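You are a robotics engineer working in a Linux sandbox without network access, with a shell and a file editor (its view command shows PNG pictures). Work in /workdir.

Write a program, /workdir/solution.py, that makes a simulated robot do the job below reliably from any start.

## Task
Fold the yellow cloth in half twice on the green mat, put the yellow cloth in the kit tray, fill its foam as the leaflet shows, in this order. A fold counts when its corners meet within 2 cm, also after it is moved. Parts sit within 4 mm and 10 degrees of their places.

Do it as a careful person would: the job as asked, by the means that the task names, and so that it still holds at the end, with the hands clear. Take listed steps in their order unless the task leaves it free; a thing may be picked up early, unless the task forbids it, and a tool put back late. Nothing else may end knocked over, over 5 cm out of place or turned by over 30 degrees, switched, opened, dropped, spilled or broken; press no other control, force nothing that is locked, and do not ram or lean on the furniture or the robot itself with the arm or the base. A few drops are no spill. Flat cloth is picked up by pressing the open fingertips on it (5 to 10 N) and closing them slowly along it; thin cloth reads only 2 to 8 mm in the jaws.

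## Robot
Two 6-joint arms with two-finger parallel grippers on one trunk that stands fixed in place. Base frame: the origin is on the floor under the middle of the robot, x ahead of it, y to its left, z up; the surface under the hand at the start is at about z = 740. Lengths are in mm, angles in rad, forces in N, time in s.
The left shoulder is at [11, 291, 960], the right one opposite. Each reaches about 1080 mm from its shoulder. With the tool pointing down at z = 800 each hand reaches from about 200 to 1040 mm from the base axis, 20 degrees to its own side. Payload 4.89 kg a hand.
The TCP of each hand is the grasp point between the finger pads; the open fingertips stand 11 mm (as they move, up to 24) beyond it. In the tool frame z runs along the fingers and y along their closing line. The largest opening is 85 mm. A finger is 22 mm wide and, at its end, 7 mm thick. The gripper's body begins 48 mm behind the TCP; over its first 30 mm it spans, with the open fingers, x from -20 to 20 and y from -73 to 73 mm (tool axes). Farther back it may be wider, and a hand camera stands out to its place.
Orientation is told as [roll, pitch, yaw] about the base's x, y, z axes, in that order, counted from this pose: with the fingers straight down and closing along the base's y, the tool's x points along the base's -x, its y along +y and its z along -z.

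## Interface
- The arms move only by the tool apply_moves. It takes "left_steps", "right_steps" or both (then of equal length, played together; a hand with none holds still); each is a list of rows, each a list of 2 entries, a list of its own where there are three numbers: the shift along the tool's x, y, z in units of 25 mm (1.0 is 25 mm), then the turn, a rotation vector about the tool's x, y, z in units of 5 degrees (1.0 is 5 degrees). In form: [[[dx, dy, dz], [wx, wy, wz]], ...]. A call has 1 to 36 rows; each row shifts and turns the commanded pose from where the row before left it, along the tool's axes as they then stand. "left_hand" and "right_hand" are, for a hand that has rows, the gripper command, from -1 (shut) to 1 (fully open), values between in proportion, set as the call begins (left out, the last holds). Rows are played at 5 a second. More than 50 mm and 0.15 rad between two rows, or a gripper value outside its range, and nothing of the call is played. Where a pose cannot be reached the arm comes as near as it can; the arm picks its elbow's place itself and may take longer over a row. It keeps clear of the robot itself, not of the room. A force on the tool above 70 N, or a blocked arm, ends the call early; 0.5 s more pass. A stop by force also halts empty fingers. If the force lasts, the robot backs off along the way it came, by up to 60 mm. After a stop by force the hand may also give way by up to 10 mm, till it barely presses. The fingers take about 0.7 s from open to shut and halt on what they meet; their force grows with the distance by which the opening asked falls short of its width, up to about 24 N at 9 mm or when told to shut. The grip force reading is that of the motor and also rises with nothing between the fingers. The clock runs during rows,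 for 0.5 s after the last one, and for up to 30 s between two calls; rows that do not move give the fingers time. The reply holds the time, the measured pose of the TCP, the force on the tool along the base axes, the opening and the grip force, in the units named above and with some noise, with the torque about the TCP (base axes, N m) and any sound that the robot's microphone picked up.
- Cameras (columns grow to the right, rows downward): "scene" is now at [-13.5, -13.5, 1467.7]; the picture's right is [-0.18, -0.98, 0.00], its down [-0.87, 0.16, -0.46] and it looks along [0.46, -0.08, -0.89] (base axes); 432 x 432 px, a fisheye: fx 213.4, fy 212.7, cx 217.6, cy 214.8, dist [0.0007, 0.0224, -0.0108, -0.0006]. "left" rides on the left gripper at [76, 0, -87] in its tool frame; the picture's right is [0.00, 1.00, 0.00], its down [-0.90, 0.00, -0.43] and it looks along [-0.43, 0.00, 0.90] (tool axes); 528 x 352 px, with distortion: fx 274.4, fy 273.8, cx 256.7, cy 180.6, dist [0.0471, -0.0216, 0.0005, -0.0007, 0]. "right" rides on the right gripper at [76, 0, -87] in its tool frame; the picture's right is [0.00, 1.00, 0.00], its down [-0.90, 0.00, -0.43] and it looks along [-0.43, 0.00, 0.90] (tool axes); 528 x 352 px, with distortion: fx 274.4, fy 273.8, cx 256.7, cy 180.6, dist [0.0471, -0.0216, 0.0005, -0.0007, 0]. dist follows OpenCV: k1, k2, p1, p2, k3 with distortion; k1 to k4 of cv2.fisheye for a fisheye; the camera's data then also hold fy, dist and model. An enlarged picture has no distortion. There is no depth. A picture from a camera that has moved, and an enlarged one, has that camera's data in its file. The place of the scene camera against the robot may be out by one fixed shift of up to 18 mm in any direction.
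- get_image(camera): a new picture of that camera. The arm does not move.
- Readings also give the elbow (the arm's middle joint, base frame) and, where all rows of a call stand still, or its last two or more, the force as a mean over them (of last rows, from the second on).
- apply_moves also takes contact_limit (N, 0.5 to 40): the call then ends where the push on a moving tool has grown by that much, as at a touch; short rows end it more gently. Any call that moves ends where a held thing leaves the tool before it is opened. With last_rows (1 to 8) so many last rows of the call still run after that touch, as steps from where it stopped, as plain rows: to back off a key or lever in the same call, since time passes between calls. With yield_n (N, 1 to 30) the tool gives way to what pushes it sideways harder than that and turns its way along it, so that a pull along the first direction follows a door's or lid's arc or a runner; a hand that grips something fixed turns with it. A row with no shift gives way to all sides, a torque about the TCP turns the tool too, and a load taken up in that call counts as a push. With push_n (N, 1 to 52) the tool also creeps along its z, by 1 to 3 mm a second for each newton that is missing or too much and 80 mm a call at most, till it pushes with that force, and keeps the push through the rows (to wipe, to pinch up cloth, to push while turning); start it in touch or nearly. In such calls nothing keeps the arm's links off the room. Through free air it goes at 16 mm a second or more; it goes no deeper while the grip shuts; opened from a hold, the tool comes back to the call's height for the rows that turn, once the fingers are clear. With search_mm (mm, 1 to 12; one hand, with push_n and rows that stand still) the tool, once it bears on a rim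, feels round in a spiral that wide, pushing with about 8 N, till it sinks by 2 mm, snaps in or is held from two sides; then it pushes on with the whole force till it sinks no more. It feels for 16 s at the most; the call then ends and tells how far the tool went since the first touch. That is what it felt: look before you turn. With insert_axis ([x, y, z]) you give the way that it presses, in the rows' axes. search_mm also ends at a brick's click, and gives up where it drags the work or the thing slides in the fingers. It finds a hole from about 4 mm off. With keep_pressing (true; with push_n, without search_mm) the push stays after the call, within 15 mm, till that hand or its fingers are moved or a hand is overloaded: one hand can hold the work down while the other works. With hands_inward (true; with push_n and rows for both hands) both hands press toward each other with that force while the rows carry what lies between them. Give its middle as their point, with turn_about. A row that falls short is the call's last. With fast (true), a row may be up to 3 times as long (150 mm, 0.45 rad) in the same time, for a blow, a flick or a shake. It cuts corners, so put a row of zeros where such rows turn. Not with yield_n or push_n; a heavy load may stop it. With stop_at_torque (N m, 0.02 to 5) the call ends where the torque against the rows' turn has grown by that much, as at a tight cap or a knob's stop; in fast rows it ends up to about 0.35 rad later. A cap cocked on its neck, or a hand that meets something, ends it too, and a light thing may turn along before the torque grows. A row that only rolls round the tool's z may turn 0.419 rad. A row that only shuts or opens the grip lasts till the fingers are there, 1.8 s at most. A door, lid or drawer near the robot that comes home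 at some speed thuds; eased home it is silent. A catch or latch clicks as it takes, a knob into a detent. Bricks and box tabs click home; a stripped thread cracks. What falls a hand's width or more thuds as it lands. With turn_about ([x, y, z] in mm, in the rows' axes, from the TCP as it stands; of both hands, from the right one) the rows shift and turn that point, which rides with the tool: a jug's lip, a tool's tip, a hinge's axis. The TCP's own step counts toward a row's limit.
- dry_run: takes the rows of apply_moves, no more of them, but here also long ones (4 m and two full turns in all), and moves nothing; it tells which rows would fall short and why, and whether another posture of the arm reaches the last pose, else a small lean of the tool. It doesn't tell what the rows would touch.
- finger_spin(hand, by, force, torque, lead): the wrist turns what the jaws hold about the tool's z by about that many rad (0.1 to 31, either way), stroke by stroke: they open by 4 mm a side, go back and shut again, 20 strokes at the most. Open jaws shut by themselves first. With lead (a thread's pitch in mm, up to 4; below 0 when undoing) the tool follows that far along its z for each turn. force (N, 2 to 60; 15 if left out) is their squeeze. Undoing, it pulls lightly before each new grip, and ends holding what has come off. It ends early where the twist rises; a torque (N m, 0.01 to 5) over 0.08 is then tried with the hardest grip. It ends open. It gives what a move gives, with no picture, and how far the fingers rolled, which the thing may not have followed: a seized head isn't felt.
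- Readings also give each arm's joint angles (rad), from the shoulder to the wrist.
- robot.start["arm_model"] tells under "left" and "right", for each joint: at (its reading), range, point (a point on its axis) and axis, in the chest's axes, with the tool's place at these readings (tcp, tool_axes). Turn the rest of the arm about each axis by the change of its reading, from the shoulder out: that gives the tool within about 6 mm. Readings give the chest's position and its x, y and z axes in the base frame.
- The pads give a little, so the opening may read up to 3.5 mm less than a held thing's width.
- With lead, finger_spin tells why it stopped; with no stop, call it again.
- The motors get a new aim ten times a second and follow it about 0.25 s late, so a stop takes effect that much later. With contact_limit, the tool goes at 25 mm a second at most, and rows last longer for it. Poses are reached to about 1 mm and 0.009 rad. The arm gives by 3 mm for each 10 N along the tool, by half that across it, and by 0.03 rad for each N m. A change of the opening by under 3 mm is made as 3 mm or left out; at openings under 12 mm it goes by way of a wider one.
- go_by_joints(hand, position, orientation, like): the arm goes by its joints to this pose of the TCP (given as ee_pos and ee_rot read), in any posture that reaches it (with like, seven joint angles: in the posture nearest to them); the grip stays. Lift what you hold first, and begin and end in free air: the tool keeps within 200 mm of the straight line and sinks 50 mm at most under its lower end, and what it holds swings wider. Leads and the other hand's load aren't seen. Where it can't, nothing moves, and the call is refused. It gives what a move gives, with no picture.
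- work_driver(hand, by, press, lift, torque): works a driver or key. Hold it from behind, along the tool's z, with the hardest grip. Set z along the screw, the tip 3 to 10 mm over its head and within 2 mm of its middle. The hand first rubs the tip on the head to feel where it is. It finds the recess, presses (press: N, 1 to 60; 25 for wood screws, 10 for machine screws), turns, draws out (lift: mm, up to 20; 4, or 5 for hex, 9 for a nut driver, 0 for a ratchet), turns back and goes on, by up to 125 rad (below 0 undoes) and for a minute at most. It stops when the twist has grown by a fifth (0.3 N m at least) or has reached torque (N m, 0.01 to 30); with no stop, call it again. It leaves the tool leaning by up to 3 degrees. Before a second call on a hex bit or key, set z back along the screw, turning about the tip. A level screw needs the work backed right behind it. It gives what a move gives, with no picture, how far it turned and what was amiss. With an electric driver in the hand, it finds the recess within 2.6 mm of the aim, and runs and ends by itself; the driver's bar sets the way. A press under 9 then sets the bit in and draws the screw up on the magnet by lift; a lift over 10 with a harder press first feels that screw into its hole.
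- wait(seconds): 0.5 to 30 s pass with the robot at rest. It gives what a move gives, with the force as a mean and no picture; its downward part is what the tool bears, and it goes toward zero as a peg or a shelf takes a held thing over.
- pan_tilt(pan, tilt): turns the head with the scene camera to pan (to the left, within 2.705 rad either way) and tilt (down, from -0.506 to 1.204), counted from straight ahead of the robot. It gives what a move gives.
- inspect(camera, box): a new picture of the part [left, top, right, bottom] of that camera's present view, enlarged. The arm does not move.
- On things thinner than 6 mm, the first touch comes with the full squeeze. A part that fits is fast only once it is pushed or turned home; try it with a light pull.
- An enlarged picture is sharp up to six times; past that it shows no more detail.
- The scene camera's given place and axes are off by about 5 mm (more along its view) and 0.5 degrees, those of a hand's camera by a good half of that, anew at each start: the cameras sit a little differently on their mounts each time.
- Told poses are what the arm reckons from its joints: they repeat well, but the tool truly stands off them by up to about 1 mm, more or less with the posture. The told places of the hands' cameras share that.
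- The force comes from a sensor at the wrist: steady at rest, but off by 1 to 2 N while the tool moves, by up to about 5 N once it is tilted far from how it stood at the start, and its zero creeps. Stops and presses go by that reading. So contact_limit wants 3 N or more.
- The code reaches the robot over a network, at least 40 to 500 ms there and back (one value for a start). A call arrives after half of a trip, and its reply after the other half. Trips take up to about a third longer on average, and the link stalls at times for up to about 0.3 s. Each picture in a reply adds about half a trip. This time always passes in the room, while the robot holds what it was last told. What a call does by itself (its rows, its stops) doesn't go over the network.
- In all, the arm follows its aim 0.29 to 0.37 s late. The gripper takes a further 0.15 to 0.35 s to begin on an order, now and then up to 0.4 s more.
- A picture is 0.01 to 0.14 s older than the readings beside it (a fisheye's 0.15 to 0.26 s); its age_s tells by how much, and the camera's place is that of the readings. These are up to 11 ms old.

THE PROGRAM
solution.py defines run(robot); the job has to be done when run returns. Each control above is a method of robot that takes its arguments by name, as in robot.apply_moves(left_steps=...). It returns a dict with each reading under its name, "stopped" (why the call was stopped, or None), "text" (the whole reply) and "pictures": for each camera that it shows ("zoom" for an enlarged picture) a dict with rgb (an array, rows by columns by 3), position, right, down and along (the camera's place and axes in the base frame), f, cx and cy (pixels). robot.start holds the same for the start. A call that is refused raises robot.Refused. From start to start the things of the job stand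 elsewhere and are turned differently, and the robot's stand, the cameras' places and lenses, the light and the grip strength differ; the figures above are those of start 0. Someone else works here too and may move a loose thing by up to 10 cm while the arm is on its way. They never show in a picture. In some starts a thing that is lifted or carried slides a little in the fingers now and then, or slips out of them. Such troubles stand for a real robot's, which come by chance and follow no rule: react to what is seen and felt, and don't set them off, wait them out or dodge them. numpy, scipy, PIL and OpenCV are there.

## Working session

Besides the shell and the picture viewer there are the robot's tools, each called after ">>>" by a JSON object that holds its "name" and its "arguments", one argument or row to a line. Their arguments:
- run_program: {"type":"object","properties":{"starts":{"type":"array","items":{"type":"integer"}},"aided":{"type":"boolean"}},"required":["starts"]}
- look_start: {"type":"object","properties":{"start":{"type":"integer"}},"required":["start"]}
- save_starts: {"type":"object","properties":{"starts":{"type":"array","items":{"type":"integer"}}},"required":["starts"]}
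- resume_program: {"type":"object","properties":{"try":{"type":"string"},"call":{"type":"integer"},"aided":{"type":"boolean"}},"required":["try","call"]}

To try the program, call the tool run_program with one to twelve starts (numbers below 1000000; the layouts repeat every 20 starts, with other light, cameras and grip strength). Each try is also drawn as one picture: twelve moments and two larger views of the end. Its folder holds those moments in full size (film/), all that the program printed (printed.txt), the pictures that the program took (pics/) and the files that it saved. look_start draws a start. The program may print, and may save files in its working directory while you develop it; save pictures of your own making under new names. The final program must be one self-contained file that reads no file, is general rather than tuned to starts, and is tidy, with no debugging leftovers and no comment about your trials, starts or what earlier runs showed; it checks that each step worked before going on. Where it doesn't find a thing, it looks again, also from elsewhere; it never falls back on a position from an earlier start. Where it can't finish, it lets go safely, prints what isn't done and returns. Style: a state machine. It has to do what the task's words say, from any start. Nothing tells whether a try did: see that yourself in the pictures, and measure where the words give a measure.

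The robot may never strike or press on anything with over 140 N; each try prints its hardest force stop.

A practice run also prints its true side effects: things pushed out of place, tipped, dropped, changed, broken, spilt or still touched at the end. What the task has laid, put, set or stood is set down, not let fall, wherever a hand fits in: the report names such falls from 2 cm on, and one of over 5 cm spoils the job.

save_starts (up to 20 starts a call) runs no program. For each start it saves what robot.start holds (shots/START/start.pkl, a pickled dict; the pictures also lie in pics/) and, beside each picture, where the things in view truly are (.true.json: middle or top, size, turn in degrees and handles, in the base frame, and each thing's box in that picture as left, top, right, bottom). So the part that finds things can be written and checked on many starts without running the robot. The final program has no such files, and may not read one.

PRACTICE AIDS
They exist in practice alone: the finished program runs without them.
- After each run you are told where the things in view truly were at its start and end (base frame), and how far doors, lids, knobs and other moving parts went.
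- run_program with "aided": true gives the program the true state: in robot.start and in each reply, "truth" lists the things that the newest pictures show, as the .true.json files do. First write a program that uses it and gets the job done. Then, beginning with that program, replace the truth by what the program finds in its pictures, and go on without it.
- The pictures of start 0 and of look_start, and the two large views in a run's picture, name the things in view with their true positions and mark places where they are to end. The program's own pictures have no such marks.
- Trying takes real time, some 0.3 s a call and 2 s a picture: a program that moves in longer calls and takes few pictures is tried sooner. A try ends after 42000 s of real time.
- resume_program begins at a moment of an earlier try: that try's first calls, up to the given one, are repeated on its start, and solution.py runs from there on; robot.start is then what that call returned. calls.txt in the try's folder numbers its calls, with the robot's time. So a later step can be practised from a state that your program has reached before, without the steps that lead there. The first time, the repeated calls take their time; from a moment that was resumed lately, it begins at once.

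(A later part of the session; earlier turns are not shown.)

```bash
cd /workdir && cat src/10_geometry.py src/20_motion.py
```

```text
"""Fold the yellow cloth twice, lay it in the kit tray and fill the tray's foam.

Lengths are in mm and angles in degrees. A pose is (tip, axes): the point between
the shut fingertips and the tool's axes, both in the base frame.
"""
from collections import Counter, namedtuple
from contextlib import suppress
from itertools import product

import cv2
import numpy as np
from scipy.optimize import least_squares
from scipy.spatial.transform import Rotation

HANDS = ("left", "right")
SIDE = {"left": 1.0, "right": -1.0}
UP = np.array([0.0, 0.0, 1.0])
TOOL_DOWN = np.diag([-1.0, 1.0, -1.0])
FULL_OPEN = 85.0
TIP = 24.0              # shut fingertips beyond the TCP
ROW_TIME = 0.2
MAX_ROWS = 36
STILL = [[0, 0, 0], [0, 0, 0]]
STIFFNESS = 3.3         # of the arm along the tool, N/mm

TABLE = 740.0
MAT = TABLE + 4
FOAM = TABLE + 30
CLOTH = 300.0           # side of the open cloth
HOVER = TABLE + 120     # fingertips stand over everything on the table from here up
CLEAR = TABLE + 170     # and travel at this height


class StepFailed(Exception):
    """A step did not work out."""


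class HoldLost(StepFailed):
    """What the fingers held has left them."""


# ---------------------------------------------------------------- geometry

def vec(*values):
    return np.array(values, float)


def at(point, z):
    return vec(point[0], point[1], z)


def norm(v):
    return float(np.linalg.norm(v))


def unit(v):
    return np.asarray(v, float) / max(norm(v), 1e-9)


def heading(degrees):
    return vec(np.cos(np.radians(degrees)), np.sin(np.radians(degrees)))


def bearing(v):
    return float(np.degrees(np.arctan2(v[1], v[0])))


def left_of(v):
    return vec(-v[1], v[0])


def wrap(angle, period=360.0):
    return (angle + period / 2) % period - period / 2


def tool(yaw=0.0, pitch=0.0):
    """Tool axes; with no yaw the hand camera is on the robot's side of the fingers."""
    return Rotation.from_euler("yz", [pitch, yaw], degrees=True).as_matrix() @ TOOL_DOWN


def leaned(axes, toward, degrees):
    """Tool axes with the wrist leaned over in a level direction."""
    return Rotation.from_rotvec(at(left_of(unit(toward)), 0) * np.radians(degrees)).as_matrix() @ axes


def room(balls, others):
    """The least room between two sets of balls, each in rows of x, y, z, radius."""
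    return (np.linalg.norm(balls[:, None, :3] - others[:, :3], axis=2) - balls[:, None, 3] - others[:, 3]).min()


class Frame:
    """A place on the table with a direction ahead."""

    def __init__(self, origin, yaw):
        self.origin, self.yaw = np.asarray(origin, float), yaw
        self.ahead, self.left = heading(yaw), heading(yaw + 90)

    def point(self, ahead, left):
        return self.origin + ahead * self.ahead + left * self.left

    def moved(self, ahead, left=0.0, turn=0.0):
        return Frame(self.point(ahead, left), self.yaw + turn)

    def local(self, points):
        return (points - self.origin) @ np.stack([self.ahead, self.left], 1)


def area(outline):
    return cv2.contourArea(outline.astype(np.float32))


def centroid(outline):
    moments = cv2.moments(outline.astype(np.float32))
    return vec(moments["m10"], moments["m01"]) / moments["m00"]


def extreme(outline, direction):
    return outline[np.argmax(outline @ direction)]


def box(outline, yaw=0.0):
    """The smallest rectangle round an outline: its frame, turned nearest to yaw, and its size."""
    centre, _, angle = cv2.minAreaRect(outline.astype(np.float32))
    frame = Frame(centre, yaw + wrap(angle - yaw, 90))
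    return frame, np.ptp(frame.local(outline), axis=0)


# ------------------------------------------------------------------ motion

def drawn_back(opening):
    """How far the fingertips stand behind their shut place."""
    return 13 * (max(opening - 12, 0) / (FULL_OPEN - 12)) ** 2.15


class Body:
    """Where the arms' links are for a pose of the tool."""

    def __init__(self, start):
        model = start["arm_model"]
        self.base = {hand: vec(*model[hand]["point"][0]) + start["chest position"] for hand in HANDS}
        point, axis, tcp = (np.array(model["left"][key]) for key in ("point", "axis", "tcp"))
        self.upper_arm = norm(np.cross(point[3] - point[1], axis[1]))
        self.forearm = norm(point[4] - point[3])
        self.offset = abs((tcp - point[0]) @ axis[1])
        self.wrist = abs((point[6] - point[5]) @ axis[5])
        self.hand = abs((tcp - point[5]) @ axis[6]) + TIP
        self.wall = -np.inf     # y of the wall on the right, once it has been seen

    def swing(self, hand, tip, axes):
        """The direction in which the arm points."""
        out = (tip - self.hand * axes[:, 2] - self.base[hand])[:2]
        return bearing(out) + SIDE[hand] * np.degrees(np.arcsin(min(1.0, self.offset / norm(out))))

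    def joints(self, hand, tip, axes):
        """The three wrist joints from the hand inward, and the elbow."""
        across = at(heading(self.swing(hand, tip, axes) + 90), 0)
        top = tip - self.hand * axes[:, 2]
        middle = top - self.wrist * unit(np.cross(axes[:, 2], across))
        inner = middle + SIDE[hand] * self.offset * across
        span = inner - self.base[hand]
        along = (self.upper_arm ** 2 - self.forearm ** 2 + span @ span) / (2 * norm(span))
        rise = np.sqrt(max(self.upper_arm ** 2 - along ** 2, 0.0))
        return top, middle, inner, self.base[hand] + along * unit(span) + rise * np.cross(unit(span), across)

    def numbers(self, hand, tip, axes):
        """A pose as x, y, z, the yaw within the wrist's range, and the lean toward x and y."""
        lean = unit(-axes[:2, 2]) * np.degrees(np.arccos(min(1.0, -axes[2, 2])))
        yaw = bearing(-leaned(axes, lean, -norm(lean))[:2, 0])
        swing = self.swing(hand, tip, axes)
        return vec(*tip, swing + wrap(yaw - swing), *lean)

    @staticmethod
    def pose(numbers):
        return numbers[:3], leaned(tool(numbers[3]), numbers[4:], norm(numbers[4:]))

    def slack(self, hand, tip, axes):
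        """How much farther the arm could stretch."""
        return self.upper_arm + self.forearm - 3 - norm(self.joints(hand, tip, axes)[2] - self.base[hand])

    def reaches(self, hand, tip, axes, margin=10.0):
        twist = self.numbers(hand, tip, axes)[3] - self.swing(hand, tip, axes)
        return self.slack(hand, tip, axes) > margin and abs(twist) < 175 - margin

    def raised(self, hand, tip, axes, height):
        """A pose lifted to a height at least, and drawn in where that is too far for the arm."""
        tip = at(tip, max(tip[2], height))
        return tip + min(self.slack(hand, tip, axes) - 8, 0) * at(heading(self.swing(hand, tip, axes)), 0), axes

    def balls(self, hand, tip, axes):
        """Rows of x, y, z, radius that cover the arm from the elbow to the fingers."""
        top, middle, inner, elbow = self.joints(hand, tip, axes)
        links = [(tip - 190 * axes[:, 2], top - 20 * axes[:, 2]), (top, middle + 20 * unit(middle - top)),
                 (middle + 20 * unit(middle - inner), inner + 20 * unit(inner - middle)), (inner, elbow)]
        balls = [[*p, 56.0] for a, b in links for p in np.linspace(a, b, int(norm(b - a) / 25) + 2)]
        for x, y, z, radius in ((0, 0, 134, 42), (70, 0, 119, 35), (0, -48, 89, 25), (0, 48, 89, 25), (0, 0, 45, 17)):
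            balls.append([*(tip + axes @ vec(x, y, -z)), radius])
        return np.array(balls)

    def gap(self, poses):
        """The least room that the arms have to each other and to the wall."""
        left, right = (self.balls(hand, *poses[hand]) for hand in HANDS)
        return min(room(left, right), (right[:, 1] - right[:, 3]).min() - self.wall)


class Arms:
    """Moves given in the base frame, played as the robot's rows. A path is a list of {hand: pose}."""

    LEAST_GAP = 8.0
    EMPTY = 0.8         # shut jaws read less than this with nothing in them
    PARK = {hand: (vec(520, 340 * SIDE[hand] + 50, CLEAR + 60), tool(-40 * SIDE[hand])) for hand in HANDS}

    def __init__(self, robot):
        self.robot = robot
        self.reading = robot.start
        self.body = Body(robot.start)

    def axes(self, hand):
        return Rotation.from_euler("xyz", self.reading[hand + "_ee_rot"]).as_matrix() @ TOOL_DOWN

    def tip(self, hand):
        return self.reading[hand + "_ee_pos"] + TIP * self.axes(hand)[:, 2]

    def poses(self):
        return {hand: (self.tip(hand), self.axes(hand)) for hand in HANDS}

    def width(self, hand):
        return self.reading[hand + "_width"]

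    def squeeze(self, hand):
        return self.reading[hand + "_grasp_force"]

    def force(self, hand):
        return vec(*self.reading[hand + "_contact_force"])

    def trace(self, path, speed=220.0, turn_rate=35.0, start=None):
        """Both hands' poses row by row, from where they are along a path, eased in and out."""
        stops = [start or self.poses()]
        for poses in path:
            stops.append({**stops[-1], **poses})
        numbers = np.array([[self.body.numbers(hand, *stop[hand]) for hand in HANDS] for stop in stops])
        legs = np.diff(numbers, axis=0)
        times = np.maximum(np.linalg.norm(legs[..., :3], axis=2) / speed,
                           np.linalg.norm(legs[..., 3:], axis=2) / turn_rate).max(1) + 1e-4
        count = 1
        while True:
            pace = np.minimum(1.0, 0.4 * np.minimum(np.arange(count) + 1, count - np.arange(count)))
            if pace.sum() * ROW_TIME >= times.sum():
                break
            count += 1
        marks = np.interp(np.cumsum(pace) / pace.sum() * times.sum(), [0, *np.cumsum(times)], range(len(stops)))
        trace = [stops[0]]
        for mark in marks:
            leg = min(int(mark), len(legs) - 1)
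            trace.append(dict(zip(HANDS, map(self.body.pose, numbers[leg] + (mark - leg) * legs[leg]))))
        return trace

    def is_free(self, trace):
        gaps = [self.body.gap(poses) for poses in trace]
        return min(gaps) > min(self.LEAST_GAP, gaps[0] - 3)

    def play(self, rows, opening=None, **options):
        """Play rows. A stop is told if the call asked for one, and fails the step otherwise."""
        grips = {} if opening is None else {hand + "_hand": 2 * opening / FULL_OPEN - 1 for hand in rows}
        for first in range(0, max(map(len, rows.values())), MAX_ROWS):
            steps = {hand + "_steps": rows[hand][first:first + MAX_ROWS] for hand in rows}
            self.reading = self.robot.apply_moves(**steps, **grips, **options)
            if "out of reach" in self.reading["text"]:
                raise StepFailed("a pose is out of reach")
            if self.reading["stopped"]:
                if "left the tool" in self.reading["stopped"]:
                    raise HoldLost(self.reading["stopped"])
                if not options:
                    raise StepFailed(self.reading["stopped"])
                break
        return self.reading["stopped"]

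    @staticmethod
    def row(before, after):
        (tip, axes), (new_tip, new_axes) = before, after
        shift = axes.T @ (new_tip - tip - TIP * (new_axes - axes)[:, 2])
        turn = Rotation.from_matrix(axes.T @ new_axes).as_rotvec(degrees=True)
        return [(shift / 25).tolist(), (turn / 5).tolist()]

    def follow(self, path, speed=220.0, opening=None, **options):
        """Move along a path; a stop for a lost hold ends the move only where jaws have come to be empty."""
        trace = self.trace(path, speed)
        if not self.is_free(trace):
            raise StepFailed("the arms have no room")
        hands = [hand for hand in HANDS if any(hand in poses for poses in path)]
        holding = [hand for hand in hands if self.width(hand) > self.EMPTY]
        while len(trace) > 1:
            rows = {hand: [self.row(before[hand], after[hand]) for before, after in zip(trace, trace[1:])] for hand in hands}
            try:
                return self.play(rows, opening, **options)
            except HoldLost:
                if opening is None and any(self.width(hand) < self.EMPTY for hand in holding):
                    raise
            reached = np.argmin([sum(norm(poses[hand][0] - self.tip(hand)) for hand in hands) for poses in trace])
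            trace = [self.poses(), *trace[reached + 1:]]

    def shift(self, hands, offset, **options):
        return self.follow([{hand: (self.tip(hand) + offset, self.axes(hand)) for hand in hands}], **options)

    def rest(self, hands, rows, opening=None, **options):
        return self.play({hand: [STILL] * rows for hand in hands}, opening, **options)

    def nudge(self, offsets, opening=None):
        """Shift each hand a little and wait for steady readings."""
        rows = {hand: [[(self.axes(hand).T @ offset / 25).tolist(), [0, 0, 0]]] + [STILL] * 2 for hand, offset in offsets.items()}
        with suppress(HoldLost):
            self.play(rows, opening)

    def can_stand(self, hand, tip, axes):
        """Whether a hand can come down to a pose while the other one is parked."""
        return (self.body.reaches(hand, at(tip, max(tip[2], CLEAR)), axes)
                and self.body.gap({**self.PARK, hand: (tip, axes)}) > self.LEAST_GAP + 4)

    def can_follow(self, path, start=None, margin=0.0):
        trace = self.trace(path, start=start)
        return self.is_free(trace) and all(self.body.reaches(hand, *poses[hand], margin) for poses in trace for hand in path[-1])

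    def travel(self, goals, opening=None, height=CLEAR):
        """Up, across and down to the goals, by a wider way where the arms would meet."""
        def raised(poses, aside=0.0):
            return {hand: self.body.raised(hand, poses[hand][0] + aside * vec(-1, SIDE[hand], 0), poses[hand][1], height)
                    for hand in goals}

        now = self.poses()
        one_first = ([{hand: pose}] for hand, pose in raised(goals).items())
        for way in ([], [raised(now, 60), raised(goals, 60)], *one_first, [self.PARK]):
            path = [raised(now), *way, raised(goals), goals]
            if self.can_follow(path):
                break
        self.follow(path, opening=opening)
```

```bash
cd /workdir && cat src/30_eyes.py; cat dev/wrap.py dev/x.py dev/j2.py; cat dev/cl.sh dev/see.sh dev/looks.py dev/mont.py
```

```text
# ----------------------------------------------------------------- cameras

def project(picture, points):
    """Pixels of base-frame points."""
    ray = np.asarray(points, float) - picture["position"]
    depth = ray @ picture["along"]
    ahead = depth > 1
    depth = np.where(ahead, depth, 1.0)
    x, y = ray @ picture["right"] / depth, ray @ picture["down"] / depth
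    if picture.get("model") == "fisheye":
        radius = np.hypot(x, y) + 1e-9
        angle = np.arctan(radius)
        gain = angle * np.polyval([*picture["dist"][::-1], 1.0], angle ** 2) / radius
        x, y = x * gain, y * gain
    elif "dist" in picture:
        k1, k2, p1, p2, k3 = picture["dist"]
        r2 = np.minimum(x * x + y * y, 2.0)
        gain = np.polyval([k3, k2, k1, 1.0], r2)
        x, y = (x * gain + 2 * p1 * x * y + p2 * (r2 + 2 * x * x),
                y * gain + p1 * (r2 + 2 * y * y) + 2 * p2 * x * y)
    column = np.where(ahead, picture["cx"] + picture["f"] * x, -1e4)
    return np.stack([column, picture["cy"] + picture.get("fy", picture["f"]) * y], -1)


def sample(picture, points):
    """The colours that a picture shows at a grid of base-frame points, and which of them it shows at all."""
    pixels = project(picture, points).astype(np.float32)
    height, width = picture["rgb"].shape[:2]
    seen = ((pixels >= 0) & (pixels <= (width - 1, height - 1))).all(-1)
    if "fingers" in picture:
        aside, below = picture["fingers"] * picture["f"]
        seen &= (np.abs(pixels[..., 0] - picture["cx"]) < aside) | (pixels[..., 1] - picture["cy"] < below)
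    return cv2.remap(picture["rgb"].astype(np.float32), pixels, None, cv2.INTER_LINEAR), seen


class Plan:
    """A picture redrawn to scale on a level plane: rows run along x, columns along y."""

    def __init__(self, picture, centre, half, z, step=1.0):
        self.step = step
        self.origin = np.asarray(centre[:2], float) - half
        line = np.arange(int(2 * half / step) + 1) * step
        grid = np.broadcast_arrays(self.origin[0] + line[:, None], self.origin[1] + line[None, :], z)
        self.rgb, self.seen = sample(picture, np.stack(grid, -1))

    def points(self, cells):
        """Base-frame x, y of (column, row) cells."""
        return self.origin + np.asarray(cells, float).reshape(-1, 2)[:, ::-1] * self.step

    def outlines(self, mask, least_area):
        """Outlines of a mask's patches, the largest first."""
        contours, _ = cv2.findContours(mask.astype(np.uint8), cv2.RETR_EXTERNAL, cv2.CHAIN_APPROX_NONE)
        outlines = sorted(map(self.points, contours), key=area, reverse=True)
        return [outline for outline in outlines if area(outline) > least_area]


def channels(rgb, blur=1.0):
    return cv2.split(cv2.GaussianBlur(rgb.astype(np.float32), (0, 0), blur) + 1)


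def yellow(rgb):
    r, g, b = channels(rgb)
    return (r > 0.85 * g) & (r < 1.55 * g) & (b < 0.66 * g) & (g > 25)


def mat_green(rgb):
    r, g, b = channels(rgb, 2.0)
    return (g > 1.3 * r) & (g > 1.05 * b) & (g > 25)


def tray_dark(rgb):
    r, g, b = channels(rgb, 2.0)
    dark = (g < 0.6 * np.percentile(g, 90)) & (g > 2) & (np.maximum(g, b) < 1.45 * r)
    return cv2.morphologyEx(np.uint8(dark & ~mat_green(rgb)), cv2.MORPH_OPEN, cv2.getStructuringElement(cv2.MORPH_ELLIPSE, (75, 75)))


class Eyes:
    """Pictures, those of the hand cameras corrected for how each sits on its mount."""

    CAMERA = vec(76, 0, -87 - TIP)      # from the fingertips, in the tool's axes
    SIGHT = unit(vec(-0.26, 0, 0.97))   # the middle of what it sees past the fingers
    FINGERS = vec(0.33, 0.15)           # open, they hide what is farther aside and down, in focal lengths

    def __init__(self, robot, arms):
        self.robot, self.arms = robot, arms
        self.mount = {hand: np.zeros(6) for hand in HANDS}

    @staticmethod
    def view_axes(picture):
        return np.stack([picture[key] for key in ("right", "down", "along")], 1)

    def corrected(self, picture, mount):
        axes = self.view_axes(picture)
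        right, down, along = (axes @ Rotation.from_rotvec(mount[3:], degrees=True).as_matrix()).T
        return dict(picture, position=picture["position"] + axes @ mount[:3], right=right, down=down, along=along)

    def picture(self, hand):
        return self.corrected(self.robot.get_image(camera=hand)["pictures"][hand], self.mount[hand])

    def look(self, hand, point, distance, yaw=0.0, slant=0.0):
        """A picture of a point from as near that slant as the hand gets, with the other hand away."""
        for lean, toward in product(range(0, 50, 5), ((self.arms.body.base[hand] - point)[:2], heading(90))):
            axes = leaned(tool(yaw, 15 - slant), toward, lean)
            tip = point - axes @ (self.CAMERA + distance * self.SIGHT)
            tip[2] = max(tip[2], HOVER)
            if self.arms.can_stand(hand, tip, axes):
                break
        self.arms.travel({**self.arms.PARK, hand: (tip, axes)}, FULL_OPEN)
        self.arms.rest([hand], 1)
        return dict(self.picture(hand), fingers=self.FINGERS)

    def survey(self, colour, least_area, near=(700, 0)):
        """The middle of the nearest patch of a colour on the table, found with the head camera."""
        self.arms.travel(self.arms.PARK)
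        for pan, tilt in ((0.0, 0.9), (0.5, 0.8), (-0.5, 0.8)):
            self.robot.pan_tilt(pan=pan, tilt=tilt)
            plan = Plan(self.robot.get_image(camera="scene")["pictures"]["scene"], vec(700, 0), 520, MAT, 2.0)
            middles = [centroid(cv2.convexHull(np.float32(outline))) for outline in plan.outlines(colour(plan.rgb), least_area)]
            if middles:
                return min(middles, key=lambda middle: norm(middle - near))
        raise StepFailed(f"nothing {colour.__name__.replace('_', ' ')} is in sight")

    def find_mat(self, place):
        for shift in (vec(0, 0), vec(-40, 40), vec(40, -40)):
            plan = Plan(self.look("left", at(place + shift, MAT), 430), place, 360, MAT, 2.0)
            patches = plan.outlines(mat_green(plan.rgb), 3000)
            if patches:
                mat, size = box(np.concatenate(patches))
                if size.min() > 1.2 * CLOTH:
                    return mat
        raise StepFailed("the mat's edges are not in sight")

    def calibrate(self, hand, spot):
        """Find the mount's error that makes the mat's lines agree in pictures from several sides."""
        self.mount[hand] = np.zeros(6)
        views = []
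        for yaw, pitch, height in ((-120, 0, 110), (-60, 20, 210), (0, -10, 110), (60, 10, 130)):
            pose = at(spot, MAT + height), tool(SIDE[hand] * yaw, pitch)
            self.arms.travel({**self.arms.PARK, hand: pose}, 0, MAT + 110 if views else CLEAR)
            self.arms.rest([hand], 1)
            picture = self.picture(hand)
            plan = Plan(picture, spot, 220, MAT, 0.5)
            views.append((picture, plan.points(self.crossings(plan))))

        def on_mat(picture, points, mount):
            new = self.corrected(picture, mount)
            rays = np.insert(points, 2, MAT, 1) - picture["position"]
            rays = rays @ self.view_axes(picture) @ self.view_axes(new).T
            return (new["position"] + rays * (MAT - new["position"][2]) / rays[:, 2:])[:, :2]

        pairs = [(i, j, np.argwhere(np.linalg.norm(views[i][1][:, None] - views[j][1], axis=2) < 22))
                 for i in range(len(views)) for j in range(i)]

        def misfit(mount):
            points = [on_mat(*view, mount) for view in views]
            errors = [points[i][match[:, 0]] - points[j][match[:, 1]] for i, j, match in pairs]
            return np.concatenate([np.concatenate(errors).ravel(), mount[:3] / 15, mount[3:] / 1.5])

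        fit = least_squares(misfit, least_squares(misfit, np.zeros(6), loss="soft_l1").x, loss="cauchy", f_scale=0.3)
        DEV("calibrate", hand, fit.x.round(2).tolist(), len(fit.fun), np.sum(np.abs(fit.fun) < 0.5), np.median(np.abs(fit.fun)).round(3))
        if np.sum(np.abs(fit.fun) < 0.5) < 40:
            raise StepFailed(f"the {hand} camera sees too little of the mat")
        self.mount[hand] = fit.x

    @staticmethod
    def crossings(plan):
        """The cells where the mat's lines cross."""
        grey = np.log(plan.rgb.sum(2) + 10)
        lines = cv2.GaussianBlur(grey, (0, 0), 3)
        xx, xy, yy = (cv2.Sobel(lines, cv2.CV_32F, 2 - order, order) for order in range(3))
        peak = -(xx + yy) / 2 - np.hypot((xx - yy) / 2, xy)
        on_mat = cv2.erode(mat_green(plan.rgb).astype(np.uint8), np.ones((31, 31)), borderValue=0) > 0
        tops = (peak == cv2.dilate(peak, np.ones((81, 81)))) & on_mat
        cells = []
        for row, column in np.argwhere(tops & (peak > 0.4 * np.max(peak[tops], initial=0))):
            near = lines[row - 1:row + 2, column - 1:column + 2]
            slope = vec(near[1, 2] - near[1, 0], near[2, 1] - near[0, 1]) / 2
            bend = vec(near[1, 2] + near[1, 0], near[2, 1] + near[0, 1]) - 2 * near[1, 1]
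            cells.append(vec(column, row) - slope / bend)
        return cells




# ---- dev wrapper
import sys as _sys, os as _os, time as _time, pickle as _pickle, traceback as _tb
np.set_printoptions(precision=1,suppress=True,linewidth=200,legacy='1.25')
_LOG=None; _RES=None; SPY=None
def LOG(*a):
    print(*a,file=_LOG,flush=True)
def DEV(*a):
    a=[round(float(v),1) if isinstance(v,float) and abs(v)>1 else v for v in a]
    if SPY is None: return print(*a)
    print(SPY.n,*a,file=_RES,flush=True); LOG('##',*a)
def TRUE():
    C=SPY.corners()
    return f"{C.astype(int).tolist()} top {SPY.truth['yellow cloth']['top_z']:.0f} sp {max(norm(p-q) for p in C for q in C):.0f}".replace(', ',',') if len(C) else ''
class Spy:
    def __init__(s,r):
        s._r=r; s.start=dict(r.start); s.Refused=r.Refused; s.n=0; s.t0=_time.time(); s.truth={}; s._t(r.start); s.hist=[]; s.time=0
        if 'arm_model' not in s.start or 'left_ee_pos' not in s.start:
            s.start=dict(s.wait(seconds=0.5)); s.start['arm_model']=_pickle.load(open('/workdir/shots/0/start.pkl','rb'))['arm_model']
    def _t(s,r):
        for t in r.get('truth') or []: s.truth[t['name']+('_top' if 'top' in t else '')]=t
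    def corners(s):
        return np.array(s.truth['yellow cloth']['own_corners']) if 'yellow cloth' in s.truth else np.zeros((0,3))
    def __getattr__(s,name):
        def call(**kw):
            st=[f.name for f in _tb.extract_stack()[:-1] if f.name not in('play','follow','go','shift','rest','run','_run','<module>','call','_run_code','_run_module_as_main','main')][-3:]
            r=getattr(s._r,name)(**kw); s.n+=1; s._t(r); s.time=r.get('time',s.time)
            o={k:(len(v) if k.endswith('steps') else (round(v,2) if isinstance(v,float) else v)) for k,v in kw.items()}
            line=f"{s.n} t={s.time} r={_time.time()-s.t0:.0f} {'>'.join(st)} {name if name!='apply_moves' else ''} {str(o).replace(chr(39),'')}"
            for h in HANDS:
                if h+'_steps' in kw and h+'_ee_pos' in r:
                    line+=f"\n     {h[0]} {r[h+'_ee_pos']} {np.degrees(r[h+'_ee_rot'])} F{r[h+'_contact_force']} w{r[h+'_width']} g{r[h+'_grasp_force']}"
            if r.get('stopped'): line+='\n     STOP '+r['stopped'][:160]
            for l in r['text'].split('\n'):
                if 'sound' in l or 'heard' in l or 'reach' in l or 'search' in l or name=='dry_run': line+='\n     '+l
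            if name=='apply_moves' and r.get('truth') and len(s.corners()): line+="\n     C "+TRUE()
            LOG(line)
            for p in r.get('pictures',{}).values():
                _pickle.dump(dict(pic=p,truth=dict(s.truth),reading=s.hist[-1] if s.hist else None,where=st),open(f'p{s.n:03d}.pkl','wb'))
            if 'left_ee_pos' in r: s.hist=[{k:v for k,v in r.items() if k!='pictures'}]
            return r
        return call
def SAVE(plan,name,marks=()):
    if SPY is None: return
    o=np.clip(plan.rgb,0,255).astype(np.uint8).copy()
    for ms,col in((SPY.corners(),(255,0,0)),(marks,(0,0,255))):
        for q in ms: cv2.circle(o,tuple(int(round(v)) for v in ((np.array(q[:2])-plan.origin)/plan.step)[::-1]),5,col,2)
    cv2.imwrite(f'o{SPY.n:03d}_{name}.png',o[::-1,::-1,::-1])
SHOTS=[]
def SHOT(name):
    for h in SHOTS:
        r=SPY.inspect(camera=h,box=[137,160,377,310]); cv2.imwrite(f'o{SPY.n:03d}_{name}.png',r['pictures']['zoom']['rgb'][::-1,::-1,::-1])
_run=run
def run(robot):
    global _LOG,_RES,SPY
    _LOG=open('log.txt','w'); _RES=open('res.txt','w'); SPY=Spy(robot); LOG(_os.getcwd())
    try: _run(SPY)
    except StepFailed as e: DEV('FAILED',e)
def TRUTH(p):
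    t=SPY.truth.get(p.name); return f"T{t['centre']} {t['yaw']} {t['tilt']}".replace('.0','') if t else ''
MATS=[[775.0, 180.0], [725.0, 180.0], [725.0, 180.0], [725.0, 180.0], [675.0, 180.0], [675.0, 180.0], [775.0, 80.0], [775.0, 130.0], [725.0, 130.0], [675.0, 180.0], [725.0, 130.0], [725.0, 180.0], [675.0, 180.0], [725.0, 180.0], [675.0, 80.0], [725.0, 80.0], [725.0, 180.0], [675.0, 130.0], [725.0, 130.0], [725.0, 180.0]]
def RUN(): return int(_os.path.basename(_os.getcwd())[:3])
def zs(robot,h,name,box=[157,170,357,290]):
    r=robot.inspect(camera=h,box=box); cv2.imwrite(f'o{SPY.n:03d}_{name}.png',r['pictures']['zoom']['rgb'][::-1,::-1,::-1])
def snap(robot,p,name,half=35):
    q=project(robot.get_image(camera='scene')['pictures']['scene'],p)
    r=robot.inspect(camera='scene',box=[int(q[0]-half),int(q[1]-half*.7),int(q[0]+half),int(q[1]+half*.7)])
    cv2.imwrite(f'o{SPY.n:03d}_{name}.png',r['pictures']['zoom']['rgb'][...,::-1])
def setup(robot,src=None):
    import glob
    a=Arms(robot); a.reading=robot.wait(seconds=0.5); e=Eyes(robot,a); s=int(_os.getcwd().split('start')[-1])
    f=sorted(glob.glob(f'/workdir/runs/*_start{s}/mount.pkl'))
    if f: e.mount=_pickle.load(open(f[-1],'rb'))
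    robot.get_image(camera='scene'); bay=vec(*MATS[s%20])-[95,370]
    c=Cloth(a,e,Frame(bay+[95,370],0)); c.place=vec(*SPY.truth.get('yellow cloth',{'centre':c.place})['centre'][:2])
    return a,e,c,Frame(bay,0),s
def run(robot):
    arms=Arms(robot); eyes=Eyes(robot,arms); s=int(_os.getcwd().split('start')[-1]); SHOTS.append('left')
    import glob
    m=vec(*MATS[s%20]); bay=m-[95,370]
    f=sorted(glob.glob(f'/workdir/runs/*_start{s}/mount.pkl'))
    if f: eyes.mount=_pickle.load(open(f[-1],'rb'))
    else: eyes.calibrate('left',m+vec(-90,-50)); _pickle.dump(eyes.mount,open('mount.pkl','wb'))
    c=Cloth(arms,eyes,Frame(m,0))
    def apart(k): C=SPY.corners(); return max(sorted(norm(p-q) for q in C)[k] for p in C)
    def corner():
        q=at(extreme(c.outline,heading(45)),MAT+5); p=eyes.look('left',q,230,-60,35); x,y=project(p,q)
        zs(robot,'left','corner',[int(x-54),int(y-36),int(x+54),int(y+36)])
    c.spread(); c.fold_once(); DEV('FOLD1',apart(1))
    c.fold_twice(); c.square_up(); c.leave(); DEV('FOLD2',apart(3)); corner()
    if apart(3)>40: return
    c.stow(Frame(bay,0)); DEV('STOW',apart(3)); corner()
#!/bin/bash
# compact cloth log from the last flat look on
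n=${1:-$(ls runs | tail -1 | cut -d_ -f1)}
for d in $(ls -d runs/${n}_* | sort -V); do echo "== ${d#runs/} lifts $(grep -c ' gap ' $d/res.txt)"; k=$(grep -n " gap " $d/res.txt | tail -1 | cut -d: -f1); tail -n +$((k+1)) $d/res.txt | grep -v "pressed\|widths\|laid" | sed -e "s/'left': //; s/'right': //; s/\],\[/ /g; s/,7\([4-9][0-9]\)/,\1/g; s/ top 7/ t/; s/\] \[[0-9. -]*\] /] /" | tr -d "[]{}()" | tr -s ' ' | cut -c1-110; done
#!/bin/bash
# usage: see.sh cols width [how many runs]
date +%H:%M; f=""; rm -f view/m.png
for n in $(ls runs | cut -d_ -f1 | uniq | tail -${3:-1}); do cat runs/${n}_*/res.txt | grep -v pressed; grep -hi "reach\|STOP\|sound" runs/${n}_*/log.txt | cut -c1-160; f="$f $(ls runs/${n}_*/o*.png 2>/dev/null | grep -v o00[0-5]_look)"; done
[ -n "${f// }" ] && python3 dev/mont.py $1 $2 $f
import cv2,glob,sys,numpy as np
n=sys.argv[1]; first=int(sys.argv[2]); cols=int(sys.argv[3]); w=int(sys.argv[4]); per=int(sys.argv[5]) if len(sys.argv)>5 else 1; R=[]
for d in sorted(glob.glob(f'/workdir/runs/{n}_*'),key=lambda d:(int(d.split('start')[1])%20,d)):
    if len(sys.argv)>6 and d.split('start')[1] not in sys.argv[6].split(','): continue
    F=sorted(glob.glob(d+'/o*look.png'))[first:][:cols]; I=[cv2.resize(cv2.imread(f)[70:450,70:450],(w,w),interpolation=cv2.INTER_AREA) for f in F] or [np.zeros((w,w,3),np.uint8)]
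    cv2.putText(I[0],d.split('start')[1],(3,15),0,.6,(255,255,255),2); R.append(np.hstack(I+[I[0]*0]*(cols-len(I))))
R+=[R[0]*0]*(-len(R)%per); cv2.imwrite('/workdir/view/m.png',np.vstack([np.hstack(R[i:i+per]) for i in range(0,len(R),per)]))
import sys,glob,os
from PIL import Image, ImageDraw
def mont(fs,out,cols=3,w=528):
    ims=[Image.open(f).convert('RGB') for f in fs]
    ims=[i.resize((w,int(i.height*w/i.width)),Image.LANCZOS) for i in ims]
    rows=[ims[i:i+cols] for i in range(0,len(ims),cols)]
    H=sum(max(i.height for i in r) for r in rows)
    W=Image.new('RGB',(w*cols,H)); y=0; k=0; d=ImageDraw.Draw(W)
    for r in rows:
        for j,i in enumerate(r):
            W.paste(i,(j*w,y)); d.text((j*w+3,y+3),'/'.join(fs[k].split('/')[1:]).replace('pics/',''),fill=(255,0,0)); k+=1
        y+=max(i.height for i in r)
    W.save(out)
if __name__=='__main__':
    cols=int(sys.argv[1]); w=int(sys.argv[2]); mont(sys.argv[3:],'view/m.png',cols,w)
```

```bash
cd /workdir && for s in 0 4 5; do echo == $s; cat runs/134_start$s/res.txt | sed -e "s/'left': //; s/'right': //; s/\],\[/ /g" | tr -d "[]{}()" | tr -s ' ' | cut -c1-150; done; python3 dev/looks.py 134 0 13 150 1 0,4,5
```

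```text
== 0
6 look 27442 225. 161. -8.4 745,285,748 690,237,745 881,188,745 884,318,745 top 792 sp 210
6 diagonals 235.9 217.4
10 pressed 9.2
16 take 5.5, 15.4 735,269,762 690,237,744 881,188,745 881,319,745 top 790 sp 208
22 look 26901 239. 175. -3.1 593,215,753 538,184,741 739,181,745 722,304,745 top 790 sp 220
22 diagonals 247.1 193.4
28 pressed 3.3, 3.2
35 take 2.3, 23.8, 2.1, 24.3 591,217,751 538,183,741 740,165,751 701,295,749 top 787 sp 203
37 gap 223 1.0 2.3, 2.1 612,217,797 583,-12,798 642,-24,993 611,227,1003 top 1046 sp 316
43 look 62120 256. 291. 0.4754728078842163 622,232,752 651,69,756 819,-48,750 830,229,745 top 771 sp 342
53 pressed 1.9, 2.3
54 dragged array 2.1, -0.9, 7.5, array2.5, 0.2, 4.4 517,232,741 525,63,754 783,-37,745 814,227,745 top 778 sp 378
58 look 69919 299. 280. -0.6227569580078125 517,233,741 531,69,755 783,-37,745 813,227,745 top 777 sp 379
65 pressed 1.4
66 dragged array-0.2, -5.3, 6.3 518,343,741 535,177,755 780,42,745 814,333,745 top 765 sp 399
70 look 72226 294. 299. -2.6 518,344,741 535,178,755 780,42,745 814,334,745 top 765 sp 400
70 diagonals 356.8 395.6
77 pressed 1.7, 1.8
84 take 0.0, 19.5, 4.8, 4.7 506,334,741 535,160,764 761,43,745 801,331,745 top 777 sp 387
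92 pressed 1.8
100 take 0.0, 19.4 495,326,741 538,161,766 764,46,745 787,338,745 top 776 sp 388
105 pressed 1.9
113 take 0.0, 19.7 480,319,741 539,161,767 766,54,745 771,347,745 top 776 sp 390
113 FAILED the fingers did not catch the cloth
== 4
6 look 26785 242. 164. 34.3 699,258,745 664,195,745 850,216,745 798,338,745 top 797 sp 196
6 diagonals 220.9 211.3
10 pressed 9.3
16 take 12.0, 22.8 679,244,746 664,195,744 850,216,745 798,338,745 top 798 sp 196
22 look 28178 251. 155. 14.9 521,189,745 519,135,745 721,151,745 707,262,745 top 798 sp 227
22 diagonals 248.9 226.9
29 pressed 3.5, 2.6
34 take 8.3, 22.0, 2.9, 22.4 519,180,745 520,120,745 716,136,749 698,262,752 top 803 sp 228
36 gap 142 1.0 1.9, 2.9 524,156,774 491,34,826 537,41,1000 501,184,940 top 1047 sp 254
42 look 43824 272. 193. 19.5 529,143,751 553,0,745 720,35,745 684,197,745 top 782 sp 237
42 diagonals 271.7 282.5
49 pressed 2.1, 2.3
56 take 4.0, 23.0, 2.4, 22.9 533,140,745 573,-6,749 717,34,745 684,199,745 top 782 sp 233
58 gap 263 -1.0 1.9, 2.4 713,238,969 725,-32,994 697,-17,824 730,261,835 top 1046 sp 333
64 look 62944 239. 296. 2.7 528,237,751 497,-25,748 687,-21,745 656,254,747 top 771 sp 321
71 pressed 1.2, 1.4
72 dragged array-3.2, -0.1, 7. , array-5.7, -0.2, 7.5 524,239,745 523,-29,747 784,-17,745 684,257,745 top 779 sp 365
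79 look 69229 281. 293. 4.9 524,239,745 523,-29,747 784,-16,745 684,257,745 top 779 sp 364
85 pressed 1.3
86 dragged array 0.4, -5.7, 7.9 520,287,745 504,28,745 778,95,745 675,373,745 top 766 sp 385
90 look 76396 293. 303. 15.9 520,287,745 504,28,745 778,95,745 675,373,745 top 765 sp 385
90 diagonals 385.6 363.7
101 pressed 1.6, 1.3
108 take 4.0, 2.7, 2.4, 22.7 520,287,745 513,34,745 757,88,745 665,369,745 top 768 sp 368
110 gap 285 1.0 2.4, 2.4 515,261,842 514,-14,820 509,-51,1008 537,236,996 top 1052 sp 353
116 look 69052 245. 312. -5.3 572,248,747 539,-18,745 734,-53,745 731,239,745 top 766 sp 342
130 pressed 1.4, 1.3
131 dragged array-0.5, 0. , -0.2, array1.2, 0.1, 2. 456,268,741 445,-2,741 726,-45,745 726,242,745 top 764 sp 413
138 look 82469 299. 301. -4.4 455,268,753 444,-2,741 726,-45,745 726,242,745 top 764 sp 414
145 pressed 1.1
146 dragged array-0.4, -5.1, 7.1 463,380,751 450,97,741 729,62,745 741,336,745 top 755 sp 415
150 look 83460 294. 305. -5.8 476,394,753 453,110,741 736,75,745 727,357,745 top 766 sp 412
150 diagonals 377.7 414.8
157 pressed 1.8, 1.5
164 take 9.1, 22.7, 2.4, 22.8 496,395,752 468,111,741 723,72,745 727,357,745 top 763 sp 395
166 gap 278 -1.0 2.9, 2.4 707,256,1010 728,-31,995 725,-44,812 720,242,818 top 1048 sp 360
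172 look 71464 242. 305. -0.306396484375 483,245,745 500,-25,747 697,-45,745 695,247,745 top 760 sp 360
179 pressed 1.5, 1.3
180 dragged array-3.6, 1.3, 4.5, array-5.6, 0.8, 6.7 528,236,755 522,-30,750 791,-45,745 739,245,745 top 768 sp 385
187 look 75119 287. 292. 0.8487643003463745 528,237,755 522,-30,750 791,-45,745 739,245,745 top 768 sp 386
198 pressed 0.8
199 dragged array-1.5, -4.2, 6.3 517,258,745 511,33,745 795,64,745 742,357,745 top 766 sp 398
203 look 83241 295. 304. 7.4 517,258,745 511,33,745 795,64,745 742,357,745 top 767 sp 398
203 diagonals 397.2 375.1
211 pressed 1.7, 1.3
218 take 3.5, 23.3, 3.2, 3.6 520,266,745 524,36,745 779,63,745 725,353,745 top 767 sp 375
220 gap 283 1.0 3.5, 2.9 522,244,830 518,-21,818 515,-36,993 504,257,1004 top 1048 sp 335
226 look 69031 244. 307. -0.41669464111328125 557,234,748 536,-26,745 723,-39,745 734,256,746 top 767 sp 345
233 pressed 1.5, 1.4
234 dragged array0.4, 0.8, 0.5, array1.3, 0.6, 3.2 478,238,745 454,-15,741 724,-39,745 727,252,745 top 764 sp 382
241 look 79941 284. 308. -0.9443511962890625 478,237,745 454,-15,741 724,-39,745 727,252,745 top 764 sp 382
247 pressed 1.1
248 dragged array 0.2, -5.1, 7.7 488,320,745 444,73,741 723,39,745 739,309,745 top 764 sp 378
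252 look 84247 294. 305. -6.2 488,320,745 444,73,741 723,39,745 740,310,745 top 765 sp 379
252 FAILED the cloth does not lie open
== 5
3 look 27284 225. 165. 4.5 595,226,758 568,159,745 759,144,745 742,298,747 top 790 sp 223
3 diagonals 251.0 217.4
9 pressed 2.7, 6.5
16 take 2.6, 28.9, 2.6, 28.3 600,224,746 568,159,745 726,143,745 714,305,749 top 790 sp 207
18 gap 239 1.0 2.6, 2.6 522,233,815 499,-37,819 519,-45,1008 519,237,1007 top 1047 sp 338
24 look 69500 243. 298. 2.4 533,233,746 550,-53,745 751,-55,745 730,238,745 top 760 sp 361
41 FAILED the fingertips do not rest on the cloth
```

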